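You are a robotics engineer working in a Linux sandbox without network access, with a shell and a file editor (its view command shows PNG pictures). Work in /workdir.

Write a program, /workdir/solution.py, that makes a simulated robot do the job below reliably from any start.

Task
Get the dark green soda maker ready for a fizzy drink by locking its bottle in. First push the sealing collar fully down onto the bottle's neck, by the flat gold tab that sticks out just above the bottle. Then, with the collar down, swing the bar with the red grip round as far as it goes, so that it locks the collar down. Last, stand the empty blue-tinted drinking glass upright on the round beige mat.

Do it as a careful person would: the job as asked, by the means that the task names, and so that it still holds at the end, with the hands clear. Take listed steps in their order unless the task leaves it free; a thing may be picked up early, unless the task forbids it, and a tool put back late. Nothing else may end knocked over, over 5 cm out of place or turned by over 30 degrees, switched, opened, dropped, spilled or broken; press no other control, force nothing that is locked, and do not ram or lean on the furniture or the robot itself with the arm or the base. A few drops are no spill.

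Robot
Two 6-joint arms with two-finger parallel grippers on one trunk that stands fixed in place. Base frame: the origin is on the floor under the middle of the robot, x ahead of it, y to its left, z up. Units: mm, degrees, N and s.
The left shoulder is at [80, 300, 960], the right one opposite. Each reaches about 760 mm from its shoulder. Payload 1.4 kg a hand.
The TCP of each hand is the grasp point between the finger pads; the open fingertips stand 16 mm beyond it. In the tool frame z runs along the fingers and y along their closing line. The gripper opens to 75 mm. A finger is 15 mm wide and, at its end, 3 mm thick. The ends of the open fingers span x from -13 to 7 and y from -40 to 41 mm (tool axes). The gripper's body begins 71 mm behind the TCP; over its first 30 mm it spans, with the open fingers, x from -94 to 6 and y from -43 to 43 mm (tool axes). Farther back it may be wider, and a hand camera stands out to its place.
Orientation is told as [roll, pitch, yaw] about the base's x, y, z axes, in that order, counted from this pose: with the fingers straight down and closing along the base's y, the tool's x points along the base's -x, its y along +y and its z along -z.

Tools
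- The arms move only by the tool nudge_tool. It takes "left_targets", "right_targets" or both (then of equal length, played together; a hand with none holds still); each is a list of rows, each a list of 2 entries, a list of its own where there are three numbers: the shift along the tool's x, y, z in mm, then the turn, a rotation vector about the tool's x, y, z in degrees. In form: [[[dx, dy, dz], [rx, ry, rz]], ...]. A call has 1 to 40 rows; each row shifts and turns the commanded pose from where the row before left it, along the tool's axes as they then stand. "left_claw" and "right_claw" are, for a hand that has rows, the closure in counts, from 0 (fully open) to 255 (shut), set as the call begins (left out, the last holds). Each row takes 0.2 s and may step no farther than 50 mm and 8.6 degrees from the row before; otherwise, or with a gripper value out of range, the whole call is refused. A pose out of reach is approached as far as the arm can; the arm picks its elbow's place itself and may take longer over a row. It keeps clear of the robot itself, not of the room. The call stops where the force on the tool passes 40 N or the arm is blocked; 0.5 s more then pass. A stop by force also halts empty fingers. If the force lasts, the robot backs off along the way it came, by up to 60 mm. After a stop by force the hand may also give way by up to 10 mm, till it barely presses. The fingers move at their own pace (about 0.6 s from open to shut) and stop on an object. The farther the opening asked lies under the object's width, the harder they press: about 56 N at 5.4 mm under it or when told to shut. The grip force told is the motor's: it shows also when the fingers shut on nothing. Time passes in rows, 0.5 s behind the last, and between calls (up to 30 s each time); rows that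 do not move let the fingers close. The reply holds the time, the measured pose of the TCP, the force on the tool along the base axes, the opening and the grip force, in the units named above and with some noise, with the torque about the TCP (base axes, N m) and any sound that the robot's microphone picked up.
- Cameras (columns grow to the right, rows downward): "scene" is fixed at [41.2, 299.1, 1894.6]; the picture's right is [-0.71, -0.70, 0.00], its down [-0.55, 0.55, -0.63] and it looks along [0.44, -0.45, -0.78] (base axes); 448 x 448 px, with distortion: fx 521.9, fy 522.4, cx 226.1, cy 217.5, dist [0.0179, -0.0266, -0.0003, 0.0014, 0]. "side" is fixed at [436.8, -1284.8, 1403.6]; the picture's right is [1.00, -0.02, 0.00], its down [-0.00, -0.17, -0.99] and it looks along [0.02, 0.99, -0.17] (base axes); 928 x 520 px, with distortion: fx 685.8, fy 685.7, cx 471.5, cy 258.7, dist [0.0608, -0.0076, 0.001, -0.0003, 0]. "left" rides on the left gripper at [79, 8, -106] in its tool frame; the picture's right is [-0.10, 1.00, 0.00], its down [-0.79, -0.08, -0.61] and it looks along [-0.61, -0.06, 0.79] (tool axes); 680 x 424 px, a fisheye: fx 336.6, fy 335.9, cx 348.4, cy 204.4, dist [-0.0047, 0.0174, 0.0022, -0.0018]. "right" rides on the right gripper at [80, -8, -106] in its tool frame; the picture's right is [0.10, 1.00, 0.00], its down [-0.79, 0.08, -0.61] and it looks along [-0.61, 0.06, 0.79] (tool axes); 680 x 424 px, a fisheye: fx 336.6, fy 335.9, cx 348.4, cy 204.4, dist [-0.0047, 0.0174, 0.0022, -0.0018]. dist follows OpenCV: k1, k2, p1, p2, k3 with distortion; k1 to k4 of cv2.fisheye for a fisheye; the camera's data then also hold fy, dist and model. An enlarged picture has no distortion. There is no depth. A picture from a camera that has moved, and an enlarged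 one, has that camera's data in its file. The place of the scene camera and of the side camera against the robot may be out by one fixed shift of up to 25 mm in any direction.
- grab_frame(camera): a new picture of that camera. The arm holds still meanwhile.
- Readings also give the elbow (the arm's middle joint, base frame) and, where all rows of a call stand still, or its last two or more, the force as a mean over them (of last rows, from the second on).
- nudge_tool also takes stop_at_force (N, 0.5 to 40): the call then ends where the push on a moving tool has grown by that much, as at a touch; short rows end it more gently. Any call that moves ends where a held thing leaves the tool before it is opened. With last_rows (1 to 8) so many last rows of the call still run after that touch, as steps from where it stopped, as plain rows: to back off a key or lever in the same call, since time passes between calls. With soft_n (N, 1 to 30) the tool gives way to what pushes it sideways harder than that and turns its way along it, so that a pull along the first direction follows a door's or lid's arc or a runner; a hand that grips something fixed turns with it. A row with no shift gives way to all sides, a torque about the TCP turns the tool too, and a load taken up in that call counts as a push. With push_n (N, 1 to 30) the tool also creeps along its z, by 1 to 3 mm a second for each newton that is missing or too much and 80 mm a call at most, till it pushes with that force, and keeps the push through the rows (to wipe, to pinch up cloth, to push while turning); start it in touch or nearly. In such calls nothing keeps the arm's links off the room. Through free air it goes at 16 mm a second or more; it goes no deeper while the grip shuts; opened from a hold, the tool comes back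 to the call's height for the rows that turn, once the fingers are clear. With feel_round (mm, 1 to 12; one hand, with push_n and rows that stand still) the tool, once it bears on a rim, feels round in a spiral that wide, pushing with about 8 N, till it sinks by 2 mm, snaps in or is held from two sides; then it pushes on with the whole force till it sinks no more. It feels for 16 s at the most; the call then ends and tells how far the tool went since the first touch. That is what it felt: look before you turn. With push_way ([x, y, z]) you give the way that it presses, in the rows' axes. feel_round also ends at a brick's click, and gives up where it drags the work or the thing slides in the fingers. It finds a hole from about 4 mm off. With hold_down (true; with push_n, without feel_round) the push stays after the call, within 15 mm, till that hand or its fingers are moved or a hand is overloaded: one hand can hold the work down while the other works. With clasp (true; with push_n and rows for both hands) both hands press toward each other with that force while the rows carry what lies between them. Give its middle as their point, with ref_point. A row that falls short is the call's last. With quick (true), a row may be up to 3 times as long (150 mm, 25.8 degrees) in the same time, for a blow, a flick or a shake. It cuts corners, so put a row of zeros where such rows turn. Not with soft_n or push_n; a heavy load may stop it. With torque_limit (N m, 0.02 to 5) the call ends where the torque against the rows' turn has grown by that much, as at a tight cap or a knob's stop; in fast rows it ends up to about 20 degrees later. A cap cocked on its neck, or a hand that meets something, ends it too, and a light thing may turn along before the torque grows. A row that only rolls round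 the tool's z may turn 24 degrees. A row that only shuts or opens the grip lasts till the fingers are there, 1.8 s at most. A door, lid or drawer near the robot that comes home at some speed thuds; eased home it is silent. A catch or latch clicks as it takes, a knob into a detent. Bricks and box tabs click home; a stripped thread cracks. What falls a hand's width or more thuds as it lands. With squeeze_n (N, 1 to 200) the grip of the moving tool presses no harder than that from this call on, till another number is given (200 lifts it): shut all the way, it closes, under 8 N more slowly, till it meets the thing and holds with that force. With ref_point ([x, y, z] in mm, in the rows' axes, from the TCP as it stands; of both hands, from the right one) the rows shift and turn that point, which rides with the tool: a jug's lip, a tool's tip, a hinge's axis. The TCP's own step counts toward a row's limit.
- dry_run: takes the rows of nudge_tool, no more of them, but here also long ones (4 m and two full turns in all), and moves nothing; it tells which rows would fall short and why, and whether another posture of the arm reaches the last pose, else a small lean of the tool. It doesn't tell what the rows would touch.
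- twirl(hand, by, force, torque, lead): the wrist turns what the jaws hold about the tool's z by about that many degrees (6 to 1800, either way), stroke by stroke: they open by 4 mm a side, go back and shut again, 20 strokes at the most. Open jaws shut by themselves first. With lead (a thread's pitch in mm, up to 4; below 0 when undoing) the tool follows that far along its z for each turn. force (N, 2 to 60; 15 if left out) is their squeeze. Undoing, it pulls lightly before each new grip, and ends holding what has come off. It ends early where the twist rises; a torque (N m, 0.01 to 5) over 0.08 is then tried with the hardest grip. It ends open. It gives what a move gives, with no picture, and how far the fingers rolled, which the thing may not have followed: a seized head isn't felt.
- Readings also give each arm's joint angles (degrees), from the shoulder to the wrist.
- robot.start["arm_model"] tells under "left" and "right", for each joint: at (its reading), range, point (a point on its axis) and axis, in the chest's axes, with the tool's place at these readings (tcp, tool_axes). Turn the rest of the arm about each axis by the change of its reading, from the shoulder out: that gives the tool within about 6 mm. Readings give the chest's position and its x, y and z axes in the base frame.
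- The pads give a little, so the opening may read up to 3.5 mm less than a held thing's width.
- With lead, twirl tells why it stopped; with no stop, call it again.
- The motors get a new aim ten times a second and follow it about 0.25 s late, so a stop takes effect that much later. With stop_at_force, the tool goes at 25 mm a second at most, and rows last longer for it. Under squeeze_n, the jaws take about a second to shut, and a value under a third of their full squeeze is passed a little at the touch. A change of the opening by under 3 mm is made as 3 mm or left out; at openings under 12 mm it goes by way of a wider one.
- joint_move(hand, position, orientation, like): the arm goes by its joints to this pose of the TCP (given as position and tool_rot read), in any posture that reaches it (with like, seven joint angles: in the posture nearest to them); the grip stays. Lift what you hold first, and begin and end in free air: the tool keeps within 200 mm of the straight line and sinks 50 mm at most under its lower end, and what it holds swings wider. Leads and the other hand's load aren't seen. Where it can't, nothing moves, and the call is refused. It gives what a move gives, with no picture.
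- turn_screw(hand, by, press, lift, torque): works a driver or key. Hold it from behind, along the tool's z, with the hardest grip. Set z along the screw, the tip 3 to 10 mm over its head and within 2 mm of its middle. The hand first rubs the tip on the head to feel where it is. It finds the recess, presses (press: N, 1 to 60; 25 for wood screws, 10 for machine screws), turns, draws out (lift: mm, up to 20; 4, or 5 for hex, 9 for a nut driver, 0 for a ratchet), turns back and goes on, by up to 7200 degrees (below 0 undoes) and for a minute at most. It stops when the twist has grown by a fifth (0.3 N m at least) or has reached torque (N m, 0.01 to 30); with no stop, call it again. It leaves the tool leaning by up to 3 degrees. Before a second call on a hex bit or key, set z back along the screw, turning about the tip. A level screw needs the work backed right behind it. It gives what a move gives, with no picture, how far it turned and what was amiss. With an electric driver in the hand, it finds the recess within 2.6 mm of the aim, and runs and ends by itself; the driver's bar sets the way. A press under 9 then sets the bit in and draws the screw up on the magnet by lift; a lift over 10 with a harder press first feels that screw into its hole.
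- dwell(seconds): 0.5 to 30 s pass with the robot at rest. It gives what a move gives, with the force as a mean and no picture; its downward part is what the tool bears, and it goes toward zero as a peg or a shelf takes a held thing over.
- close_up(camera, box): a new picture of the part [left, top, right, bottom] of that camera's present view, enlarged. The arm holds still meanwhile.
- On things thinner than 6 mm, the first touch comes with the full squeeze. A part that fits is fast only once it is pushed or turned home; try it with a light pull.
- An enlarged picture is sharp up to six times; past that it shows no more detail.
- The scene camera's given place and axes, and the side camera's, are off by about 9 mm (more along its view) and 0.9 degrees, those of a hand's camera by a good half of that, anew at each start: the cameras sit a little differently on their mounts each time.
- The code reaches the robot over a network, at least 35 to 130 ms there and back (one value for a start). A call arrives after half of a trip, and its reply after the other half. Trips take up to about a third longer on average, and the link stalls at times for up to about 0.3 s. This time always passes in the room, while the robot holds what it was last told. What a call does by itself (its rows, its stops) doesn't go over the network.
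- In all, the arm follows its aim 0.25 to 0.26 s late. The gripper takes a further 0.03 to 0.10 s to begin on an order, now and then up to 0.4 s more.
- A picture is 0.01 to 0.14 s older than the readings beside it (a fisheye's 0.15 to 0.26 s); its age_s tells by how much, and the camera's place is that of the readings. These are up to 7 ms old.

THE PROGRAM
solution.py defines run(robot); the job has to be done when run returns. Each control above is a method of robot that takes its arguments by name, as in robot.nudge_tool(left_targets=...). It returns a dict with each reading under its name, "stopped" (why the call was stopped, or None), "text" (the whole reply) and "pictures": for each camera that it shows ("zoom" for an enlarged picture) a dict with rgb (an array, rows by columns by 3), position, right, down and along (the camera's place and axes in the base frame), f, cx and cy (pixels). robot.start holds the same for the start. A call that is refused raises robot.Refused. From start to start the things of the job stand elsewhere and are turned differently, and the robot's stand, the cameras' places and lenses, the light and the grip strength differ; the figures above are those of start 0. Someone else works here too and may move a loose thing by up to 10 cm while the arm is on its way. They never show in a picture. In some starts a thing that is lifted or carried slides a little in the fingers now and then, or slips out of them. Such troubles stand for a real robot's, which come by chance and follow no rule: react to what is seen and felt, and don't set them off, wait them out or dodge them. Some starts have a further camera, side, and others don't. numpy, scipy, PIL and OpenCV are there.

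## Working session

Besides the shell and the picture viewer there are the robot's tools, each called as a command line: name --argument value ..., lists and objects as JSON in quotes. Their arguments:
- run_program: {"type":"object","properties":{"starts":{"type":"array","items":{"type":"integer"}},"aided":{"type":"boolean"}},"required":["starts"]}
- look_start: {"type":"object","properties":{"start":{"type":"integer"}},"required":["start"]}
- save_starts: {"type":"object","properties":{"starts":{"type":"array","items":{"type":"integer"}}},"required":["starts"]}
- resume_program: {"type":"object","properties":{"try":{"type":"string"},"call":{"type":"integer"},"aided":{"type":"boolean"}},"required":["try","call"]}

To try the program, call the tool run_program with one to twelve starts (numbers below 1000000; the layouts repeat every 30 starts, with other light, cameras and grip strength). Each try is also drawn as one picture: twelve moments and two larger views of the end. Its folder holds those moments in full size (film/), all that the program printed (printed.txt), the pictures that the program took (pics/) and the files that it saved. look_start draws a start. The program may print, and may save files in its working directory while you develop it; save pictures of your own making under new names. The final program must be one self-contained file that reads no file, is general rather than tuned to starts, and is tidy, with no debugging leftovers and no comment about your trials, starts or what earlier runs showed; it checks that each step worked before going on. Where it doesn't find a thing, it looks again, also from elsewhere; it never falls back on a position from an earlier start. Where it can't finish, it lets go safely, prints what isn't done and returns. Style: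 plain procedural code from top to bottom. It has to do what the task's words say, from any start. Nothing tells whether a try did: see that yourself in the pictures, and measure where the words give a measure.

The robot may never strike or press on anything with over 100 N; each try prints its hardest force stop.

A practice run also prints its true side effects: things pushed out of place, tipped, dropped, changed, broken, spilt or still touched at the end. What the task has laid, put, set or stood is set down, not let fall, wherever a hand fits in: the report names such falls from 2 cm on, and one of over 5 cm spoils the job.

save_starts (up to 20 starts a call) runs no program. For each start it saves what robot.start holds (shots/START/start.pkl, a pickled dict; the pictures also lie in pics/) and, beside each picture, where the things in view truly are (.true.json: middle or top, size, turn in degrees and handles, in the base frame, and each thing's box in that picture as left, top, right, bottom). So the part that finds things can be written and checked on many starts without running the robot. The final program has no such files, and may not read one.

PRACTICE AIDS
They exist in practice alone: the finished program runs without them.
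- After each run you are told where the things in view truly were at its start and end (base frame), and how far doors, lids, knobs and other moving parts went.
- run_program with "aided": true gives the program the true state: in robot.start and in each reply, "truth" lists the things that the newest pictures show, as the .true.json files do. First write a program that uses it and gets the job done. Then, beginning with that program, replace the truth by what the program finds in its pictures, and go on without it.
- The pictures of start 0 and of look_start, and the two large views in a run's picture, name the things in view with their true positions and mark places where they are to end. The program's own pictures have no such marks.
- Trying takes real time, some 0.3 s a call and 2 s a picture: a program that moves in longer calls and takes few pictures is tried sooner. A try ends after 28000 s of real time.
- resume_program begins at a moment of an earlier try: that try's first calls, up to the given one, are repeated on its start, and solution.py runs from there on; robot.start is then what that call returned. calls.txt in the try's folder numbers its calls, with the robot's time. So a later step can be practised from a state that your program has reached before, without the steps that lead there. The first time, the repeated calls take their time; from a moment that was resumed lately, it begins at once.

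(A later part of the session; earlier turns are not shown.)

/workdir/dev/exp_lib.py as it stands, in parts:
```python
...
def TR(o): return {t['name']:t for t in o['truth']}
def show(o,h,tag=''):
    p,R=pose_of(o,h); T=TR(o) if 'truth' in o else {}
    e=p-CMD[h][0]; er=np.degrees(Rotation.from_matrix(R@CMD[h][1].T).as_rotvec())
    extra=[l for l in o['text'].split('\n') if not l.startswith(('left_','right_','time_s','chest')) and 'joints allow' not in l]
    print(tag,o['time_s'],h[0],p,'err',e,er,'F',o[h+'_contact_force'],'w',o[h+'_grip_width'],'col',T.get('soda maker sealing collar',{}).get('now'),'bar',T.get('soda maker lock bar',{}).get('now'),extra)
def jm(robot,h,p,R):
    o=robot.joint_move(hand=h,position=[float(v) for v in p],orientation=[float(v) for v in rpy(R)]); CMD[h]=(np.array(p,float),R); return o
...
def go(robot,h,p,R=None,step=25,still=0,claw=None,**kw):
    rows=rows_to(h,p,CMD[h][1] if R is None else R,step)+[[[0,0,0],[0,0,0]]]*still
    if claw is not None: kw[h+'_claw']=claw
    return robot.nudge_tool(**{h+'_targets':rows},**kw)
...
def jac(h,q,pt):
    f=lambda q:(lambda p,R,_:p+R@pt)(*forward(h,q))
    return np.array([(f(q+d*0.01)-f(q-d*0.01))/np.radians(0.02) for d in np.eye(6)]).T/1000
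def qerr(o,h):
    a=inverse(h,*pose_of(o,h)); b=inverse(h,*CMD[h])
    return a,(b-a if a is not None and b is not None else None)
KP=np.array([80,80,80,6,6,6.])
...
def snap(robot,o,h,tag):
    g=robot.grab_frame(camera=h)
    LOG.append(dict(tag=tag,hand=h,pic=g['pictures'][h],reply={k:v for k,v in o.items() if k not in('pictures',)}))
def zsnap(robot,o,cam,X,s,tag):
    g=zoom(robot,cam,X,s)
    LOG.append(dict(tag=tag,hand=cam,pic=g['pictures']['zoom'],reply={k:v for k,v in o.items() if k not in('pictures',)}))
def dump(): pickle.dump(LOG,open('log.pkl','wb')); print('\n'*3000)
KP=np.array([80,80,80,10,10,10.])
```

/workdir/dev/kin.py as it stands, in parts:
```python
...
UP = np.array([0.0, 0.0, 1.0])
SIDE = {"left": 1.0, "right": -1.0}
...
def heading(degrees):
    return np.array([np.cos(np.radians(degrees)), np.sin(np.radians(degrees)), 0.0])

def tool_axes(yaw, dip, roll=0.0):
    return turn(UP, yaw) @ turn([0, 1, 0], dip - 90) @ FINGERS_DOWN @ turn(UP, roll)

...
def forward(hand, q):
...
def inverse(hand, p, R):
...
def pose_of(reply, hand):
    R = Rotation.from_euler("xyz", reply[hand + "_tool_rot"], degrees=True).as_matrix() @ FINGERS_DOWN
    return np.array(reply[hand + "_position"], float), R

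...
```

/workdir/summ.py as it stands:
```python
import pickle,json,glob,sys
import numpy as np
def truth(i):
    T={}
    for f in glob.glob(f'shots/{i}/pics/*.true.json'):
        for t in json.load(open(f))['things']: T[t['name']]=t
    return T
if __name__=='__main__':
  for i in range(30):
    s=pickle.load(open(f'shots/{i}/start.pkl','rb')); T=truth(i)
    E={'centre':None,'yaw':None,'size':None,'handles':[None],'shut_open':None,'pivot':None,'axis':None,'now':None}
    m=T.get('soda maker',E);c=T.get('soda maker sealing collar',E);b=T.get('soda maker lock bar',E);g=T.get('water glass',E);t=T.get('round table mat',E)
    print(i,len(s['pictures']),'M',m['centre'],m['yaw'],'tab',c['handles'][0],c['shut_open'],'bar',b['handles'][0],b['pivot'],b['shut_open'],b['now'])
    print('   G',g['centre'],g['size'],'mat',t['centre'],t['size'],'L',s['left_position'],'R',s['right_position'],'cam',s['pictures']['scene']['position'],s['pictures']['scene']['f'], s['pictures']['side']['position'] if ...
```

run_program --starts '[0]' --aided true

```text
start 0: the program ran to its end; ended at 54 s after 65 calls; force stops 0; side effects: soda maker collar was not taken as far as it goes; soda maker lock was not taken as far as it goes; picture: runs/007_start0/film.png
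truly, at the start (base frame, mm): soda maker sealing collar middle [611.0, 100.0, 1187.0], slid to 0.3 (shut 0.0, open 8.0); soda maker lock bar middle [624.0, 41.0, 1194.0], turned to 0.0 degrees (shut 0.0, open 40.0); water glass middle [557.0, 224.0, 988.0], turned 16.0 degrees; round table mat middle [507.0, -129.0, 937.0], turned 95.0 degrees; back ring switch middle [472.0, 335.0, 944.0], turned to -8.0 degrees (shut -8.0, open 8.0); back ring plus button middle [473.0, 367.0, 941.0], slid to -0.0 (shut 0.0, open 2.0); back ring minus button middle [473.0, 427.0, 941.0], slid to -0.0 (shut 0.0, open 2.0); front ring plus button middle [473.0, 517.0, 941.0], slid to -0.0 (shut 0.0, open 2.0); front ring minus button middle [473.0, 577.0, 941.0], slid to -0.0 (shut 0.0, open 2.0); front ring switch middle [472.0, 609.0, 944.0], turned to -8.0 degrees (shut -8.0, open 8.0); soda bottle middle [630.0, 100.0, 1062.0], turned -90.0 degrees; cutlery drawer middle [533.0, 440.0, 756.0], slid to 0.0 (shut 0.0, open 377.0); soda maker middle [673.0, 100.0, 1092.0], turned -90.0 degrees; soda maker gas button middle [640.0, 100.0, 1253.0], slid to -0.0 (shut 0.0, open 2.0)
truly, at the end (base frame, mm): soda maker sealing collar middle [611.0, 100.0, 1187.0], slid to 0.3 (shut 0.0, open 8.0); soda maker lock bar middle [624.0, 41.0, 1194.0], turned to 0.0 degrees (shut 0.0, open 40.0); water glass middle [562.0, 223.0, 988.0], turned 0.0 degrees; round table mat middle [507.0, -129.0, 937.0], turned 95.0 degrees; back ring switch middle [472.0, 335.0, 944.0], turned to -8.0 degrees (shut -8.0, open 8.0); back ring plus button middle [473.0, 367.0, 941.0], slid to -0.0 (shut 0.0, open 2.0); soda bottle middle [630.0, 100.0, 1062.0], turned -90.0 degrees; back ring minus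 button middle [473.0, 427.0, 941.0], slid to -0.0 (shut 0.0, open 2.0); soda maker middle [673.0, 100.0, 1092.0], turned -90.0 degrees; front ring plus button middle [473.0, 517.0, 941.0], slid to -0.0 (shut 0.0, open 2.0); soda maker gas button middle [640.0, 100.0, 1253.0], slid to -0.0 (shut 0.0, open 2.0); cutlery drawer middle [533.0, 440.0, 756.0], slid to 0.0 (shut 0.0, open 377.0); front ring minus button middle [473.0, 577.0, 941.0], slid to -0.0 (shut 0.0, open 2.0); front ring switch middle [472.0, 609.0, 944.0], turned to -8.0 degrees (shut -8.0, open 8.0)
truly, parts that move: soda maker sealing collar slides from 0 (shut) to 8 (open) mm: 0.3 at the start, 0.3 to 0.3 on the way, 0.3 at the end; soda maker lock bar turns from 0 (shut) to 40 (open) degrees: 0 at the start, 0 to 0 on the way, 0 at the end; back ring switch turns from -8 (shut) to 8 (open) degrees: -8 at the start, -8 to -8 on the way, -8 at the end; back ring plus button slides from 0 (shut) to 2 (open) mm: -0 at the start, -0 to -0 on the way, -0 at the end; back ring minus button slides from 0 (shut) to 2 (open) mm: -0 at the start, -0 to -0 on the way, -0 at the end; front ring plus button slides from 0 (shut) to 2 (open) mm: -0 at the start, -0 to -0 on the way, -0 at the end; front ring minus button slides from 0 (shut) to 2 (open) mm: -0 at the start, -0 to -0 on the way, -0 at the end; front ring switch turns from -8 (shut) to 8 (open) degrees: -8 at the start, -8 to -8 on the way, -8 at the end
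```

```bash
cd /workdir; for d in $(ls -d runs/* | tail -1); do grep . $d/printed.txt; ls $d; done
```

```text
solution.py:122: UserWarning: Gimbal lock detected. Setting third angle to zero since it is not possible to uniquely determine all angles.
  o=jm(robot,h,P,R); show(o,h)
 3.1 r [ 329.7 -557.7 1276.7] err [-0.3  2.3 -3.3] [0.3 0.2 0.1] F [-0.8, 5.3, -4.7] w 74.9 col 0.3 bar 0.0 []
 9.0 r [ 330.2 -557.9 1283.5] err [0.2 2.1 3.5] [-0.5 -0.3 -0.1] F [1.8, -3.2, 3.9] w 0.0 col 0.3 bar 0.0 []
 18.0 r [ 439.5  -10.8 1220.7] err [-0.5 -0.8  1.7] [ 0.3 -0.3 -0. ] F [-3.0, -2.0, -3.3] w 74.6 col 0.3 bar 0.0 []
 20.5 r [ 518.   -16.8 1212.4] err [-2.  -1.8 -1.6] [-0.1  0.6 -0.2] F [-4.4, -2.0, -3.6] w 74.6 col 0.3 bar 0.0 []
 23.0 r [ 489.1   47.9 1232.4] err [-0.9 -2.1  3.4] [ 0.7 -0.5 -0.4] F [-3.2, -3.1, -4.5] w 74.6 col 0.3 bar 0.0 []
 25.8 r [ 359.6  -49.9 1191.3] err [-0.4  0.1  2.3] [ 0.5 -0.   0.3] F [1.5, 1.2, 3.7] w 74.6 col 0.3 bar 0.0 []
 27.0 r [ 414.2 -162.9 1072.3] err [1.2 0.3 5.3] [ 0.3 -0.8 -0.3] F [1.3, 0.3, 1.8] w 74.6 col 0.3 bar 0.0 []
 28.2 r [ 462.2 -145.4 1042.4] err [ 2.2  0.7 -4.6] [-0.3  0.8 -0.2] F [5.2, 2.1, 3.1] w 74.6 col 0.3 bar 0.0 []
 29.6 r [ 414.1 -163.5 1044.4] err [ 1.1 -0.3 -2.6] [ 0.1  1.  -0.1] F [4.1, 3.7, 3.1] w 74.6 col 0.3 bar 0.0 []
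 32.2 l [ 388.9  246.7 1110.2] err [ 0.2 -1.  -4.8] [-0.2  0.7 -0.4] F [-1.3, 1.0, -3.9] w 74.9 col 0.3 bar 0.0 []
 34.0 l [ 493.   230.3 1094.2] err [-4.6 -2.1 -0.8] [-0.2  0.6 -0.1] F [1.0, -0.7, 0.5] w 74.9 col 0.3 bar 0.0 []
 35.4 l [ 555.1  222.8 1087.9] err [-1.9 -1.2  2.9] [-0.3 -0.3  0.2] F [-8.2, 1.0, -5.1] w 74.9 col 0.3 bar 0.0 []
 37.5 l [ 410.5  245.4 1075.5] err [2.  0.5 0.5] [-0.   0.2 -0.1] F [3.7, 0.7, 2.3] w 74.9 col 0.3 bar 0.0 []
 39.1 l [ 410.5  244.9 1020.2] err [2.  0.  0.2] [-0.4  0.  -0. ] F [3.7, -0.5, 2.4] w 74.9 col 0.3 bar 0.0 []
 40.5 l [ 474.7  235.4 1014.9] err [-3.1  0.3 -5.1] [-0.2  0.7  0.2] F [-5.5, 1.1, -1.0] w 74.9 col 0.3 bar 0.0 []
 41.7 l [ 508.6  230.1 1016.4] err [-3.8 -0.2 -3.6] [-0.3  0.6  0.1] F [-5.3, -0.2, -1.6] w 74.9 col 0.3 bar 0.0 []
 43.6 l [ 553.3  225.4 1018.8] err [-3.7  1.4 -1.2] [-0.2  0.2  0.4] F [-4.7, 1.0, -0.5] w 74.9 col 0.3 bar 0.0 []
{'name': 'water glass', 'centre': [564.0, 224.0, 988.0], 'size': [74.0, 70.0, 105.0], 'yaw': 2.0, 'tilt': 0, 'foot_top_z': [935.0, 1041.0]}
 46.0 l [ 554.4  226.  1019.3] err [-2.6  2.  -0.7] [0.1 0.4 0.5] F [-4.6, 0.8, -0.5] w 71.0 col 0.3 bar 0.0 []
{'name': 'water glass', 'centre': [565.0, 223.0, 988.0], 'size': [74.0, 70.0, 105.0], 'yaw': 2.0, 'tilt': 1, 'foot_top_z': [935.0, 1041.0]}
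 47.4 l [ 548.7  226.5 1022.9] err [ -8.3   2.5 -27.1] [0.7 4.7 0.3] F [-1.2, -0.2, -7.8] w 71.0 col 0.3 bar 0.0 []
{'name': 'water glass', 'centre': [559.0, 223.0, 989.0], 'size': [74.0, 70.0, 105.0], 'yaw': 2.0, 'tilt': 2, 'foot_top_z': [934.0, 1043.0]}
 49.5 l [ 553.6  224.7 1020. ] err [-3.4  0.7  0. ] [0.1 1.1 0.1] F [1.4, 0.0, 1.8] w 71.0 col 0.3 bar 0.0 []
{'name': 'water glass', 'centre': [564.0, 222.0, 988.0], 'size': [74.0, 70.0, 105.0], 'yaw': 1.0, 'tilt': 1, 'foot_top_z': [934.0, 1042.0]}
 51.2 l [ 555.5  224.7 1021.8] err [-1.5  0.7  1.8] [-0.1  0.3  0.2] F [1.0, 0.2, 2.3] w 74.9 col 0.3 bar 0.0 []
{'name': 'water glass', 'centre': [562.0, 223.0, 988.0], 'size': [74.0, 70.0, 105.0], 'yaw': 0.0, 'tilt': 0, 'foot_top_z': [935.0, 1040.0]}
 53.8 l [ 480.7  235.2 1022.2] err [2.9 0.1 2.2] [-0.1 -0.5 -0.1] F [3.9, 0.0, 0.6] w 74.9 col 0.3 bar 0.0 []
{'name': 'water glass', 'centre': [562.0, 223.0, 988.0], 'size': [74.0, 70.0, 105.0], 'yaw': 0.0, 'tilt': 0, 'foot_top_z': [935.0, 1040.0]}
calls.txt
film
film.png
log.pkl
pics
printed.txt
solution.py
```

```bash
cd /workdir; cat > dev/v1.py <<'E'
import pickle,cv2,numpy as np,sys
L=pickle.load(open('runs/007_start0/log.pkl','rb'))
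def tile(ims,cols,out,w=None):
    if w: ims=[cv2.resize(i,(w,int(i.shape[0]*w/i.shape[1])),interpolation=cv2.INTER_AREA) for i in ims]
    H=max(i.shape[0] for i in ims);W=max(i.shape[1] for i in ims)
    M=np.zeros((H*((len(ims)+cols-1)//cols),W*cols,3),np.uint8)
    for k,i in enumerate(ims): M[H*(k//cols):H*(k//cols)+i.shape[0],W*(k%cols):W*(k%cols)+i.shape[1]]=i if i.ndim==3 else i[...,None]
    cv2.imwrite(out,M[...,::-1])
if __name__=='__main__':
    tile([(255*(l['pic']['rgb']/255)**0.55).astype(np.uint8) for l in L if l['tag']=='hand'],2,'pics/m.png',700)
    tile([l['pic']['rgb'] for l in L if l['tag'] in('maker','mat','glass') and l['hand'] in('left','right')],4,'pics/m2.png',450)
E
python3 dev/v1.py
```

```text
(no output)
```

View /workdir/pics/m.png

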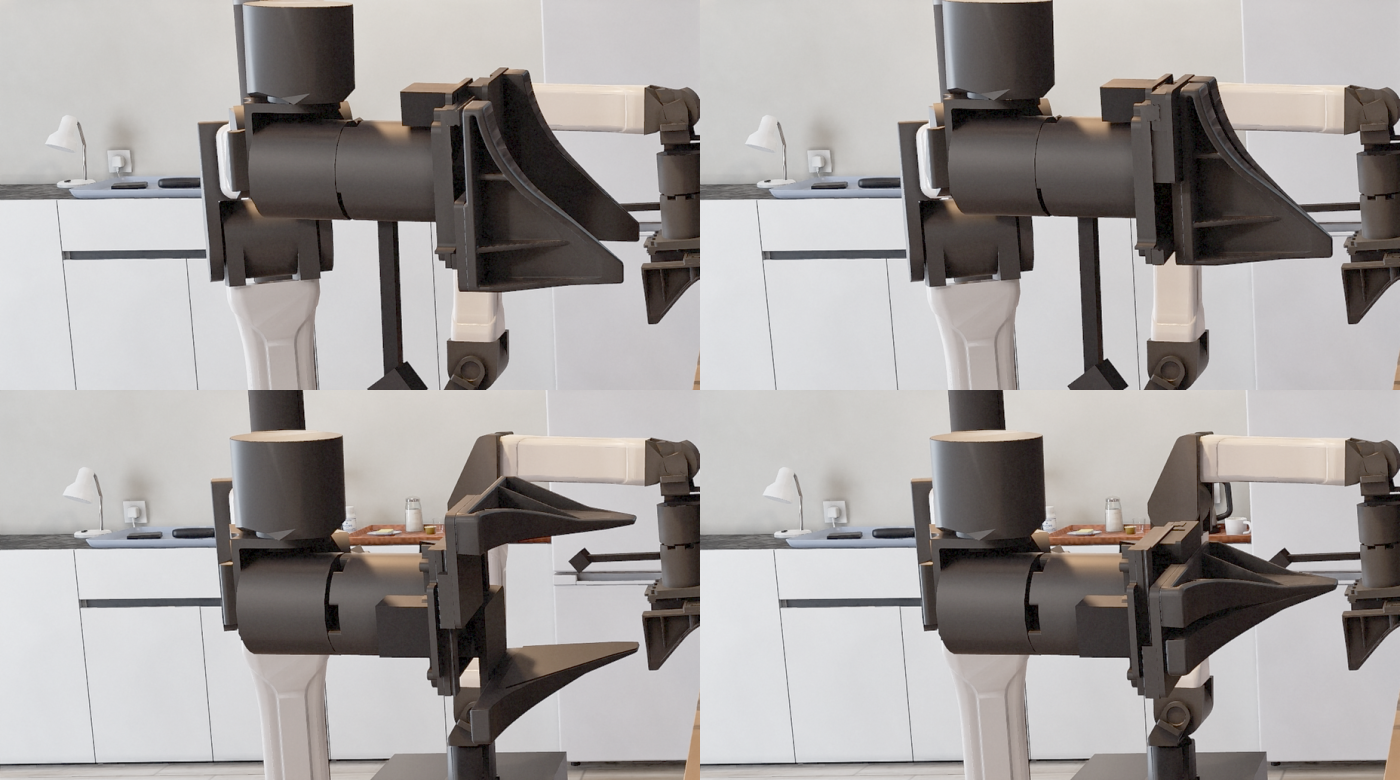

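View /workdir/pics/m2.png

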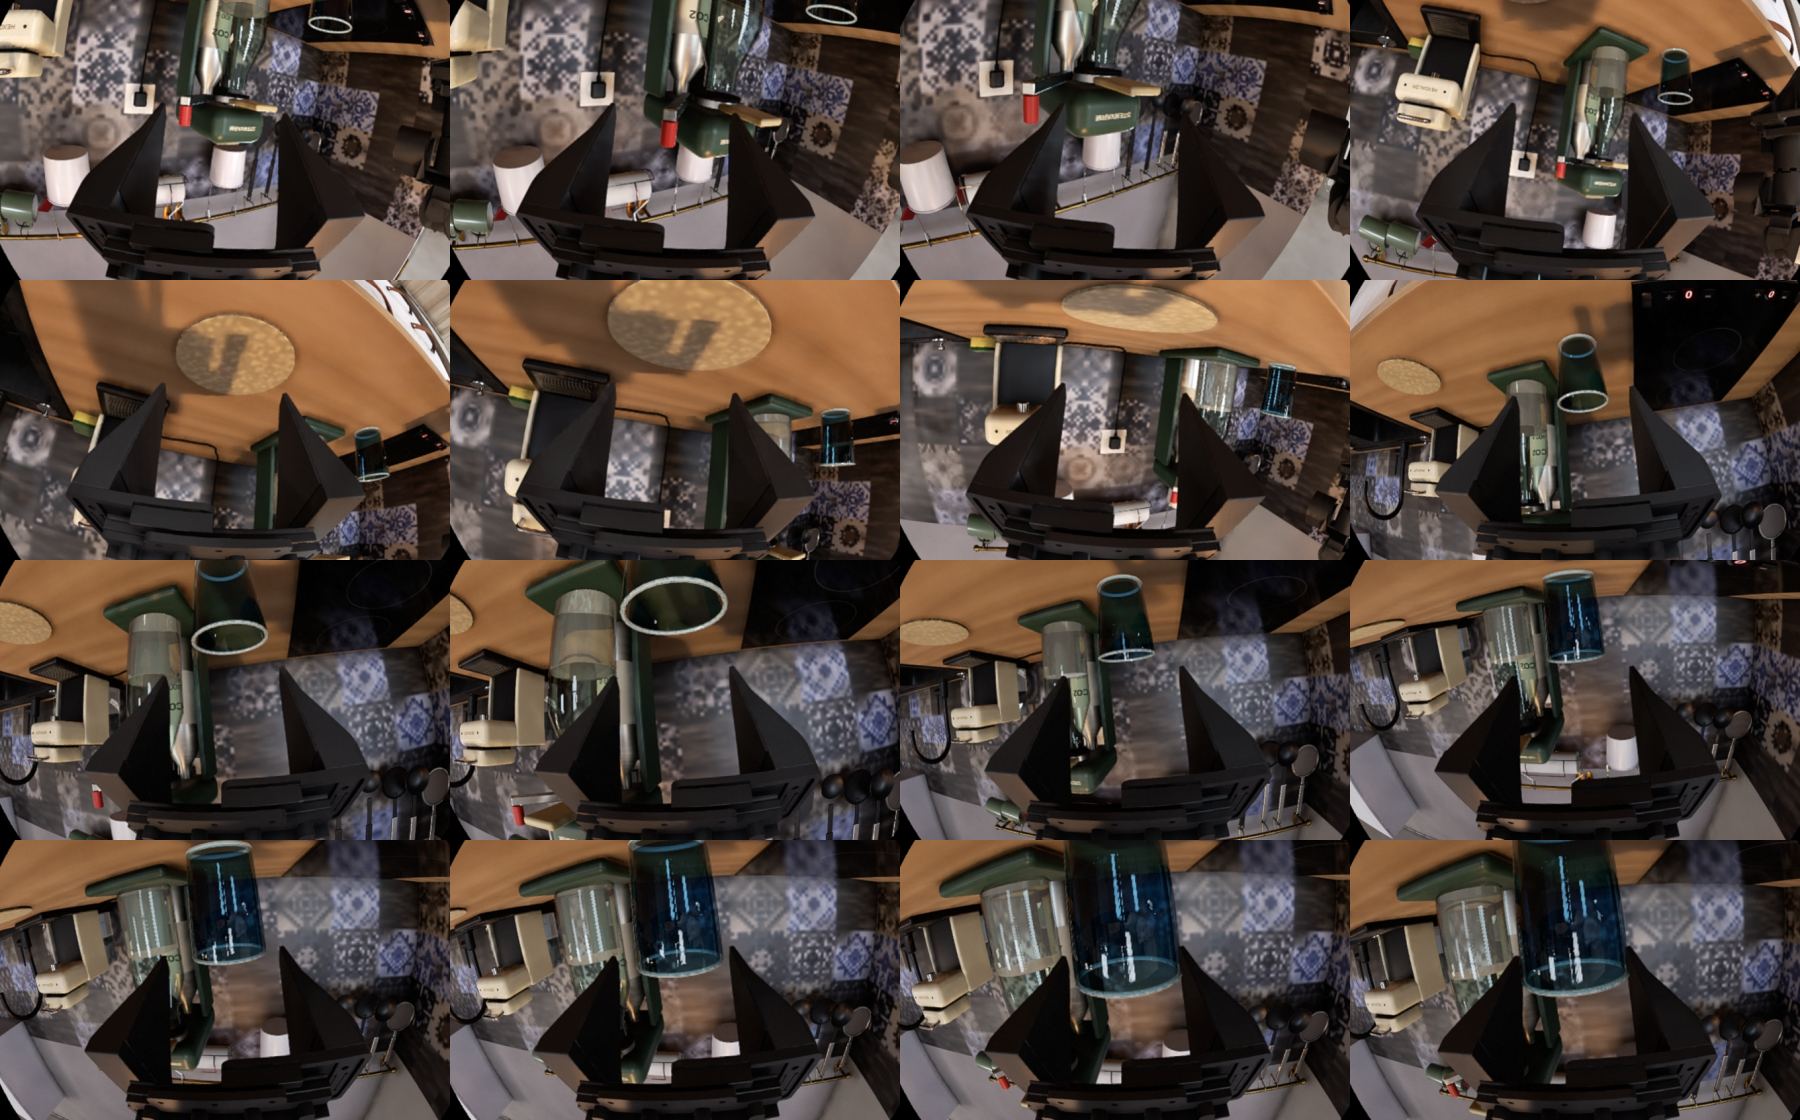

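```bash
cd /workdir; cat > dev/cam.py <<'E'
import numpy as np, cv2
def project(view, points):
    c = (np.asarray(points, float) - view["position"]) @ np.array([view["right"], view["down"], view["along"]]).T
    x, y, z = c[..., 0], c[..., 1], c[..., 2]
    k = view.get("dist")
    if view.get("model") == "fisheye":
        r = np.hypot(x, y) + 1e-9
        t = np.arctan2(r, z)
        t2 = np.minimum(t * t, 2.0)
        s = t * (1 + t2 * (k[0] + t2 * (k[1] + t2 * (k[2] + t2 * k[3])))) / r
        x, y = x * s, y * s
    else:
        z = np.maximum(z, 1.0)
        x, y = x / z, y / z
        if k is not None:
            r2 = np.minimum(x * x + y * y, 1.0)
            s = 1 + r2 * (k[0] + r2 * (k[1] + r2 * k[4]))
            x, y = (x * s + 2 * k[2] * x * y + k[3] * (r2 + 2 * x * x), y * s + k[2] * (r2 + 2 * y * y) + 2 * k[3] * x * y)
    return np.stack([view["cx"] + view["f"] * x, view["cy"] + view.get("fy", view["f"]) * y], -1)
def tile(ims,cols,out,w=None):
    if w: ims=[cv2.resize(i,(w,int(i.shape[0]*w/i.shape[1])),interpolation=cv2.INTER_AREA if w<i.shape[1] else cv2.INTER_CUBIC) for i in ims]
    H=max(i.shape[0] for i in ims);W=max(i.shape[1] for i in ims)
    M=np.zeros((H*((len(ims)+cols-1)//cols),W*cols,3),np.uint8)
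    for k,i in enumerate(ims): M[H*(k//cols):H*(k//cols)+i.shape[0],W*(k%cols):W*(k%cols)+i.shape[1]]=i if i.ndim==3 else i[...,None]
    cv2.imwrite(out,M[...,::-1])
E
cat > dev/t2.py <<'E'
import pickle
from kin import *; from cam import *
np.set_printoptions(precision=2,suppress=True,linewidth=150)
ims=[]
for i in range(30):
    s=pickle.load(open(f'shots/{i}/start.pkl','rb'))
    for h in SIDE:
        p,R=pose_of(s,h); v=s['pictures'][h]
        if h=='left' and i<30 and i%3==0: print(i,h,(v['position']-p)@R,v['along']@R,v['f'],v['cx'],v['cy'],v['rgb'].shape,v['model'],s['pictures']['scene']['rgb'].shape,s['pictures']['scene']['model'],s['pictures']['side']['rgb'].shape,s['pictures']['side']['model'])
        if i<12:
            uv=project(v,p+np.array([[7,-38.5,16],[7,38.5,16]])@R.T)
            c=uv.mean(0).astype(int); im=cv2.resize(v['rgb'][c[1]-40:c[1]+60,c[0]-140:c[0]+140],None,fx=1.5,fy=1.5)
            for a in uv: cv2.circle(im,tuple(((a-c+[140,40])*1.5).astype(int).tolist()),2,(0,255,0),-1)
            ims.append(im)
tile(ims,4,'pics/m.png')
E
export PYTHONPATH=dev:.; python3 dev/t2.py
```

```text
Traceback (most recent call last):
  File "/workdir/dev/t2.py", line 2, in <module>
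    from kin import *; from cam import *
                       ^^^^^^^^^^^^^^^^^
  File "/workdir/dev/cam.py", line 1, in <module>
    import numpy as np, cv2
ModuleNotFoundError: No module named 'cv2'
```

View /workdir/pics/m.png

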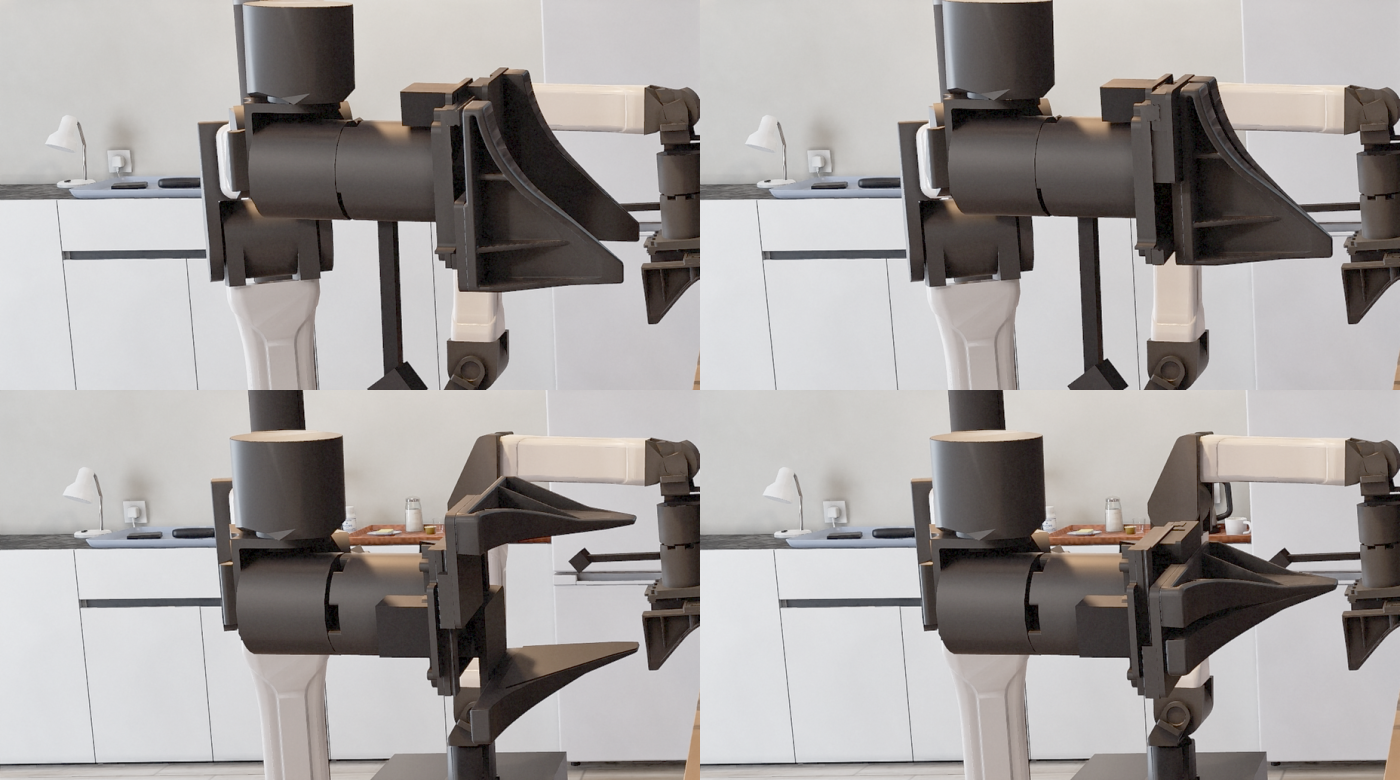

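```bash
cd /workdir; cp summ.py dev/; python3 dev/t2.py
```

```text
0 left [  80.02    7.36 -106.79] [-0.61 -0.06  0.79] 336.6 348.4 204.4 (424, 680, 3) fisheye (448, 448, 3) radial (520, 928, 3) radial
3 left [  79.7     7.67 -106.87] [-0.61 -0.06  0.79] 336.6 348.4 204.4 (424, 680, 3) fisheye (448, 448, 3) radial (520, 928, 3) radial
6 left [  79.71    7.47 -106.91] [-0.61 -0.06  0.79] 336.6 348.4 204.4 (424, 680, 3) fisheye (448, 448, 3) radial (520, 928, 3) radial
9 left [  79.73    7.68 -106.96] [-0.61 -0.06  0.79] 336.6 348.4 204.4 (424, 680, 3) fisheye (448, 448, 3) radial (520, 928, 3) radial
12 left [  80.13    7.63 -107.01] [-0.61 -0.06  0.79] 336.6 348.4 204.4 (424, 680, 3) fisheye (448, 448, 3) radial (520, 928, 3) radial
15 left [  79.74    7.57 -106.89] [-0.61 -0.06  0.79] 336.6 348.4 204.4 (424, 680, 3) fisheye (448, 448, 3) radial (520, 928, 3) radial
18 left [  80.16    7.65 -106.85] [-0.61 -0.06  0.79] 336.6 348.4 204.4 (424, 680, 3) fisheye (448, 448, 3) radial (520, 928, 3) radial
21 left [  80.      7.47 -106.57] [-0.61 -0.06  0.79] 336.6 348.4 204.4 (424, 680, 3) fisheye (448, 448, 3) radial (520, 928, 3) radial
24 left [  79.77    7.53 -107.13] [-0.61 -0.06  0.79] 336.6 348.4 204.4 (424, 680, 3) fisheye (448, 448, 3) radial (520, 928, 3) radial
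27 left [  80.19    7.98 -106.74] [-0.61 -0.06  0.79] 336.6 348.4 204.4 (424, 680, 3) fisheye (448, 448, 3) radial (520, 928, 3) radial
```

View /workdir/pics/m.png

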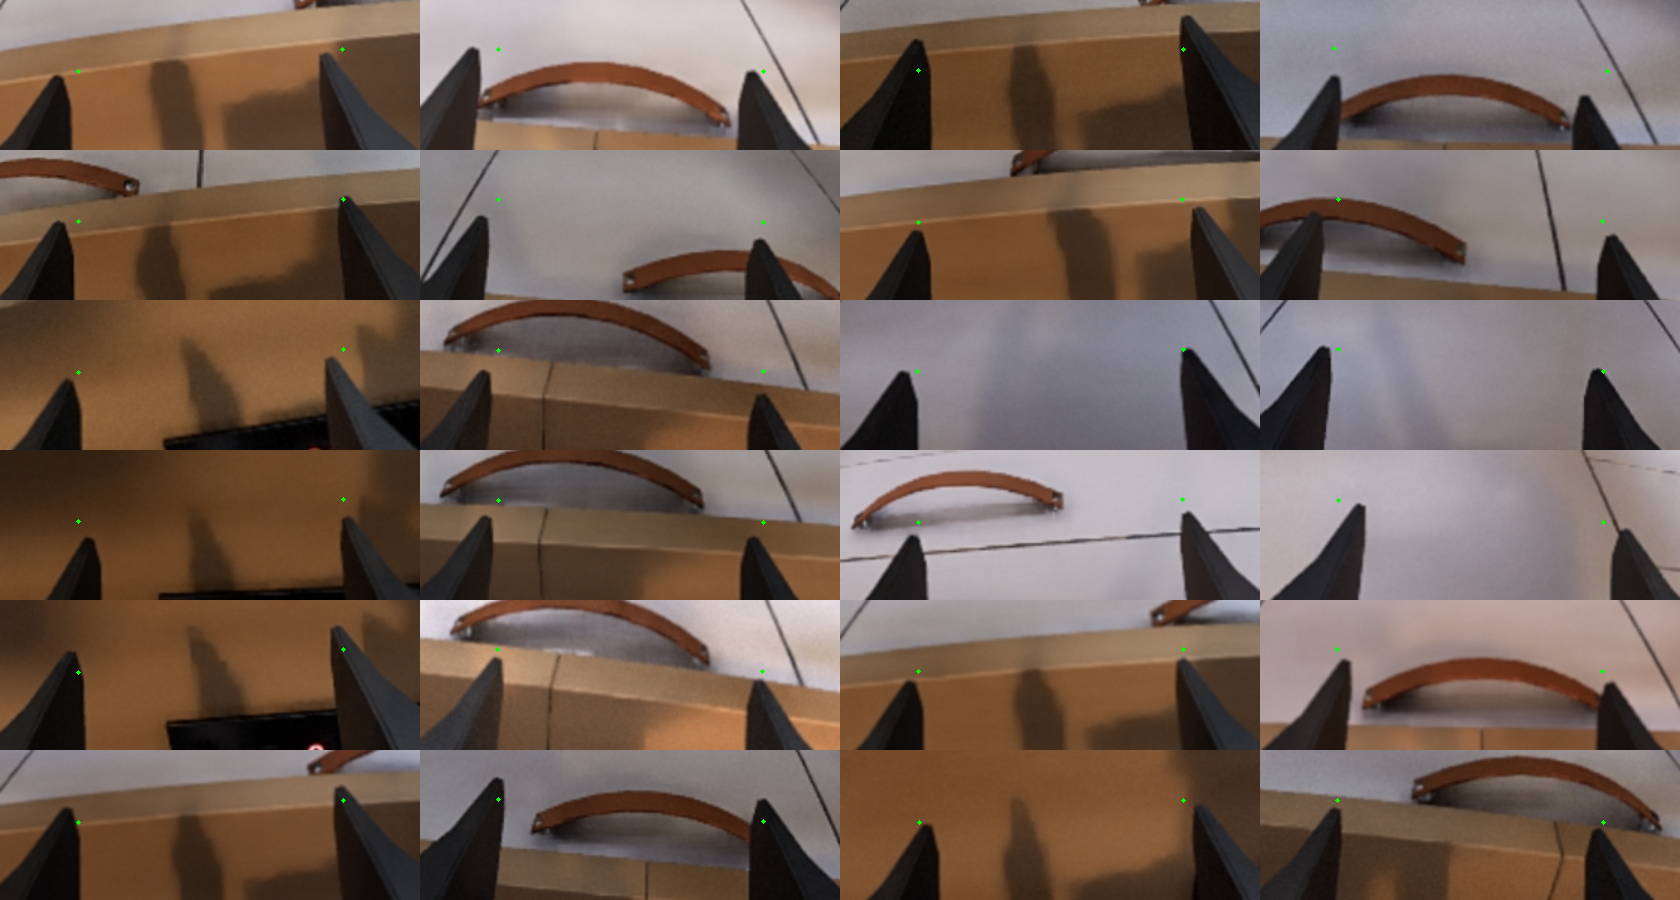

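```bash
cd /workdir; cat > dev/e1.py <<'E'
def loaded(h,p,R,F,pt):
    q=inverse(h,p,R); return forward(h,q+np.degrees(jac(h,q,pt).T@F/KP))[:2]
def gl(o):
    g=TR(o)['water glass']; return (g['centre'],g['yaw'],g['tilt'],g['foot_top_z'])
def run(robot):
    o=robot.start; h='left'
    jm(robot,h,[380,250,1130],tool_axes(-8,50)); robot.grab_frame(camera=h)
    for dip,d,sq,sgn in ((50,25,30,1),(35,20,30,-1),(35,20,200,1),(22,14,200,1)):
        G=np.array(TR(o)['water glass']['centre']); G[2]=1040
        R=tool_axes(-8,dip); s=d/np.tan(np.radians(dip))
        tip=G+sgn*31*heading(82)+(s/2-4)*heading(-8)-d*UP; p=tip-R@[7,0,16]
        go(robot,h,p+50*UP,R,claw=150)
        o=go(robot,h,p,R,step=8); show(o,h,'rim %d'%dip); print(gl(o))
        o=go(robot,h,p,R,claw=255,squeeze_n=sq,still=6); print(o[h+'_grip_width'],o[h+'_grip_force'],gl(o))
        pt=R.T@(G-p)
        o=go(robot,h,*loaded(h,p+25*UP,R,3*UP,pt),step=8); print(np.array(o[h+'_position'])-p,o[h+'_tool_rot'],o[h+'_grip_width'],gl(o),qerr(o,h)[1])
        o=go(robot,h,*loaded(h,p+25*UP+[-60,0,0],R,3*UP,pt),step=15); o=go(robot,h,*loaded(h,p+25*UP,R,3*UP,pt),step=15); o=robot.dwell(seconds=5);print(np.array(o[h+'_position'])-p,o[h+'_tool_rot'],o[h+'_grip_width'],gl(o),qerr(o,h)[1])
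        snap(robot,o,h,'held'); zsnap(robot,o,'scene',G+[0,0,-20],110,'held')
        o=go(robot,h,p,R,step=6); print(gl(o))
        o=go(robot,h,p,R,claw=150,still=4); o=go(robot,h,p+60*UP,R,step=10); print(gl(o))
    for e in (0,3,-3,6,-6):
        G=np.array(TR(o)['water glass']['centre']); G[2]=1020; R=tool_axes(-8,15); p=G+e*heading(82)
        if e==0: go(robot,h,p-80*heading(-8)+60*UP,R,claw=0)
        o=go(robot,h,p-70*heading(-8),R,claw=0); print('OUT',e,gl(o))
        o=go(robot,h,p,R,step=6); print(np.array(o[h+'_position'])-p,gl(o))
        o=go(robot,h,p,R,claw=255,squeeze_n=25,still=6); print(o[h+'_grip_width'],gl(o))
        o=go(robot,h,*loaded(h,p+25*UP,R,3*UP,np.zeros(3)),step=8); print(np.array(o[h+'_position'])-p,o[h+'_grip_width'],gl(o),qerr(o,h)[1])
        o=go(robot,h,p,R,step=6);o=go(robot,h,p,R,claw=0,still=4);o=go(robot,h,p-70*heading(-8),R,step=6); print(gl(o))
    dump()
E
cat dev/kin.py dev/exp_lib.py dev/e1.py > solution.py
```

```text
(no output)
```

run_program --starts '[0]' --aided true

```text
start 0: the program ran to its end; ended at 174 s after 86 calls; force stops 0; side effects: soda maker collar was not taken as far as it goes; soda maker lock was not taken as far as it goes; picture: runs/008_start0/film.png
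truly, at the start (base frame, mm): soda maker sealing collar middle [611.0, 100.0, 1187.0], slid to 0.3 (shut 0.0, open 8.0); soda maker lock bar middle [624.0, 41.0, 1194.0], turned to 0.0 degrees (shut 0.0, open 40.0); water glass middle [557.0, 224.0, 988.0], turned 16.0 degrees; round table mat middle [507.0, -129.0, 937.0], turned 95.0 degrees; back ring switch middle [472.0, 335.0, 944.0], turned to -8.0 degrees (shut -8.0, open 8.0); back ring plus button middle [473.0, 367.0, 941.0], slid to -0.0 (shut 0.0, open 2.0); back ring minus button middle [473.0, 427.0, 941.0], slid to -0.0 (shut 0.0, open 2.0); front ring plus button middle [473.0, 517.0, 941.0], slid to -0.0 (shut 0.0, open 2.0); front ring minus button middle [473.0, 577.0, 941.0], slid to -0.0 (shut 0.0, open 2.0); front ring switch middle [472.0, 609.0, 944.0], turned to -8.0 degrees (shut -8.0, open 8.0); soda bottle middle [630.0, 100.0, 1062.0], turned -90.0 degrees; cutlery drawer middle [533.0, 440.0, 756.0], slid to 0.0 (shut 0.0, open 377.0); soda maker middle [673.0, 100.0, 1092.0], turned -90.0 degrees; soda maker gas button middle [640.0, 100.0, 1253.0], slid to -0.0 (shut 0.0, open 2.0)
truly, at the end (base frame, mm): soda maker sealing collar middle [611.0, 100.0, 1187.0], slid to 0.3 (shut 0.0, open 8.0); soda maker lock bar middle [624.0, 41.0, 1194.0], turned to 0.0 degrees (shut 0.0, open 40.0); water glass middle [562.0, 216.0, 988.0], turned -29.0 degrees; round table mat middle [507.0, -129.0, 937.0], turned 95.0 degrees; back ring switch middle [472.0, 335.0, 944.0], turned to -8.0 degrees (shut -8.0, open 8.0); back ring plus button middle [473.0, 367.0, 941.0], slid to -0.0 (shut 0.0, open 2.0); soda bottle middle [630.0, 100.0, 1062.0], turned -90.0 degrees; back ring minus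 button middle [473.0, 427.0, 941.0], slid to -0.0 (shut 0.0, open 2.0); soda maker middle [673.0, 100.0, 1092.0], turned -90.0 degrees; soda maker gas button middle [640.0, 100.0, 1253.0], slid to -0.0 (shut 0.0, open 2.0); cutlery drawer middle [533.0, 440.0, 756.0], slid to 0.0 (shut 0.0, open 377.0); front ring switch middle [472.0, 609.0, 944.0], turned to -8.0 degrees (shut -8.0, open 8.0)
truly, parts that move: soda maker sealing collar slides from 0 (shut) to 8 (open) mm: 0.3 at the start, 0.3 to 0.3 on the way, 0.3 at the end; soda maker lock bar turns from 0 (shut) to 40 (open) degrees: 0 at the start, 0 to 0 on the way, 0 at the end; back ring switch turns from -8 (shut) to 8 (open) degrees: -8 at the start, -8 to -8 on the way, -8 at the end; back ring plus button slides from 0 (shut) to 2 (open) mm: -0 at the start, -0 to -0 on the way, -0 at the end; back ring minus button slides from 0 (shut) to 2 (open) mm: -0 at the start, -0 to -0 on the way, -0 at the end; front ring plus button slides from 0 (shut) to 2 (open) mm: -0 at the start, -0 to -0 on the way, -0 at the end; front ring minus button slides from 0 (shut) to 2 (open) mm: -0 at the start, -0 to -0 on the way, -0 at the end; front ring switch turns from -8 (shut) to 8 (open) degrees: -8 at the start, -8 to -8 on the way, -8 at the end
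```

```bash
cd /workdir; for d in $(ls -d runs/* | tail -1); do grep . $d/printed.txt | sed 's/\.0\([],]\)/\1/g'; done
```

```text
rim 50 5.4 l [ 563.3  253.3 1026.5] err [ 0.4 -1.2 -5.3] [0.  0.8 0.1] F [5, -0.5, 1.6] w 31.2 col 0.3 bar 0.0 []
([557, 224, 988], 16, 0, [935, 1040])
6.2 39.2 ([557, 221, 989], 21, 3, [935, 1043])
[ 0.2 -0.5 29.8] [0, -41, -7.9] 6.2 ([558, 221, 1023], 20, 3, [969, 1078]) [ 0.1 -0.3 -1.3 -1.3 -0.5 -0.2]
[ 0.  -2.7 32. ] [-0.1, -41.2, -7.9] 6.0 ([558, 218, 1025], 20, 3, [970, 1081]) [ 0.3 -0.2 -0.9 -1.5 -0.6  0. ]
([553, 220, 989], 20, 3, [934, 1044])
([551, 223, 988], 20, 0, [935, 1040])
rim 35 28.4 l [ 548.3  192.1 1031.6] err [ 0.4 -0.  -3.3] [ 0.2  0.7 -0.3] F [4.8, -0.8, 1.5] w 31.2 col 0.3 bar 0.0 []
([551, 223, 988], 20, 0, [935, 1040])
5.7 28.0 ([554, 224, 988], 17, 1, [935, 1041])
[ 2.4  0.9 22.8] [0.2, -55.3, -8.1] 5.7 ([556, 222, 1013], 17, 1, [960, 1066]) [-0.1 -1.3 -1.3 -1.9  0.4  0.3]
[-1.  -1.3 32.2] [-0.6, -56.4, -7.2] 5.7 ([553, 217, 1023], 17, 2, [968, 1077]) [ 0.3  0.  -1.5 -1.9  0.1  0.9]
([548, 219, 988], 17, 1, [935, 1041])
([548, 219, 988], 17, 0, [935, 1040])
rim 35 51.8 l [ 554.   249.  1030.5] err [ 0.5 -0.5 -4.4] [-0.2  0.7  0.1] F [5.4, -0.5, 3.6] w 30.7 col 0.3 bar 0.0 []
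([548, 219, 988], 17, 0, [935, 1040])
5.7 56.3 ([549, 215, 988], 20, 1, [935, 1042])
[ 2.5 -0.2 22.3] [-0.4, -55.2, -7.6] 5.7 ([550, 214, 1014], 20, 1, [960, 1067]) [-0.1 -1.4 -1.2 -2.  -0.2 -0.2]
[ 0.4 -1.9 31.5] [-0.4, -56.3, -7.6] 4.4 ([552, 213, 1022], 24, 4, [966, 1077]) [ 0.2 -0.3 -1.2 -2.  -0.4 -0. ]
([547, 214, 989], 24, 2, [934, 1043])
([549, 216, 988], 23, 0, [935, 1040])
rim 22 74.2 l [ 554.5  246.5 1043.5] err [ 0.1 -0.   5. ] [ 0.2 -0.2 -0. ] F [-0.3, -0.8, 2.6] w 31.2 col 0.3 bar 0.0 []
([549, 216, 988], 23, 0, [935, 1040])
0.0 40.0 ([549, 216, 988], 23, 0, [935, 1040])
[ 9.1 -0.5 44.5] [-0.4, -72.3, -7.6] 0.0 ([549, 216, 988], 23, 0, [935, 1040]) [-0.1 -0.9 -0.3 -0.  -0.  -0.2]
[ 4.3 -2.5 51. ] [-0.5, -72.8, -7.5] 0.0 ([549, 216, 988], 23, 0, [935, 1040]) [ 0.3  0.4 -0.6 -0.5 -0.4 -0.1]
([549, 216, 988], 23, 0, [935, 1040])
([549, 216, 988], 23, 0, [935, 1040])
OUT 0 ([549, 216, 988], 23, 0, [935, 1040])
[-2.7  1.9 -2.6] ([556, 216, 988], 9, 0, [935, 1040])
71.5 ([556, 216, 988], 9, 1, [935, 1041])
[ 2.   0.3 22.1] 71.5 ([561, 213, 1012], 8, 1, [958, 1065]) [-0.  -1.6 -1.1 -3.  -0.1  0. ]
([555, 215, 988], 7, 0, [935, 1040])
OUT 3 ([555, 215, 988], 7, 0, [935, 1040])
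[-3.5 -0.1 -2.9] ([556, 215, 988], 4, 0, [935, 1040])
72.0 ([556, 215, 988], 4, 0, [935, 1041])
[ 2.2 -1.3 22.8] 72.0 ([563, 214, 1012], 3, 1, [959, 1066]) [ 0.2 -1.6 -1.2 -2.6 -0.2  0.2]
([556, 215, 988], 1, 0, [935, 1040])
OUT -3 ([556, 215, 988], 1, 0, [935, 1040])
[-3.2  1.3 -1.5] ([566, 214, 989], -17, 4, [933, 1045])
67.3 ([569, 213, 990], -20, 5, [933, 1047])
[ 0.8 -1.7 21.1] 67.1 ([573, 209, 1011], -22, 4, [954, 1067]) [ 0.2 -1.5 -1.6 -2.5 -0.1  0. ]
([565, 214, 988], -26, 0, [935, 1040])
OUT 6 ([565, 214, 988], -26, 0, [935, 1040])
[-3.2 -1.3 -2.8] ([565, 214, 988], -26, 0, [935, 1040])
73.3 ([565, 214, 988], -26, 0, [935, 1040])
[ 1.5 -1.3 21.5] 73.3 ([570, 214, 1010], -26, 1, [957, 1064]) [ 0.1 -1.6 -1.6 -2.3  0.   0.1]
([565, 215, 988], -26, 0, [935, 1040])
OUT -6 ([565, 215, 988], -26, 0, [935, 1040])
[-2.5  1.2 -0.1] ([577, 213, 991], -41, 8, [933, 1049])
69.7 ([577, 212, 991], -42, 9, [932, 1050])
[ 2.6 -1.  21.7] 69.7 ([582, 208, 1012], -43, 8, [953, 1070]) [ 0.2 -1.8 -1.4 -2.1 -0.3  0.1]
([562, 216, 988], -29, 0, [935, 1040])
```

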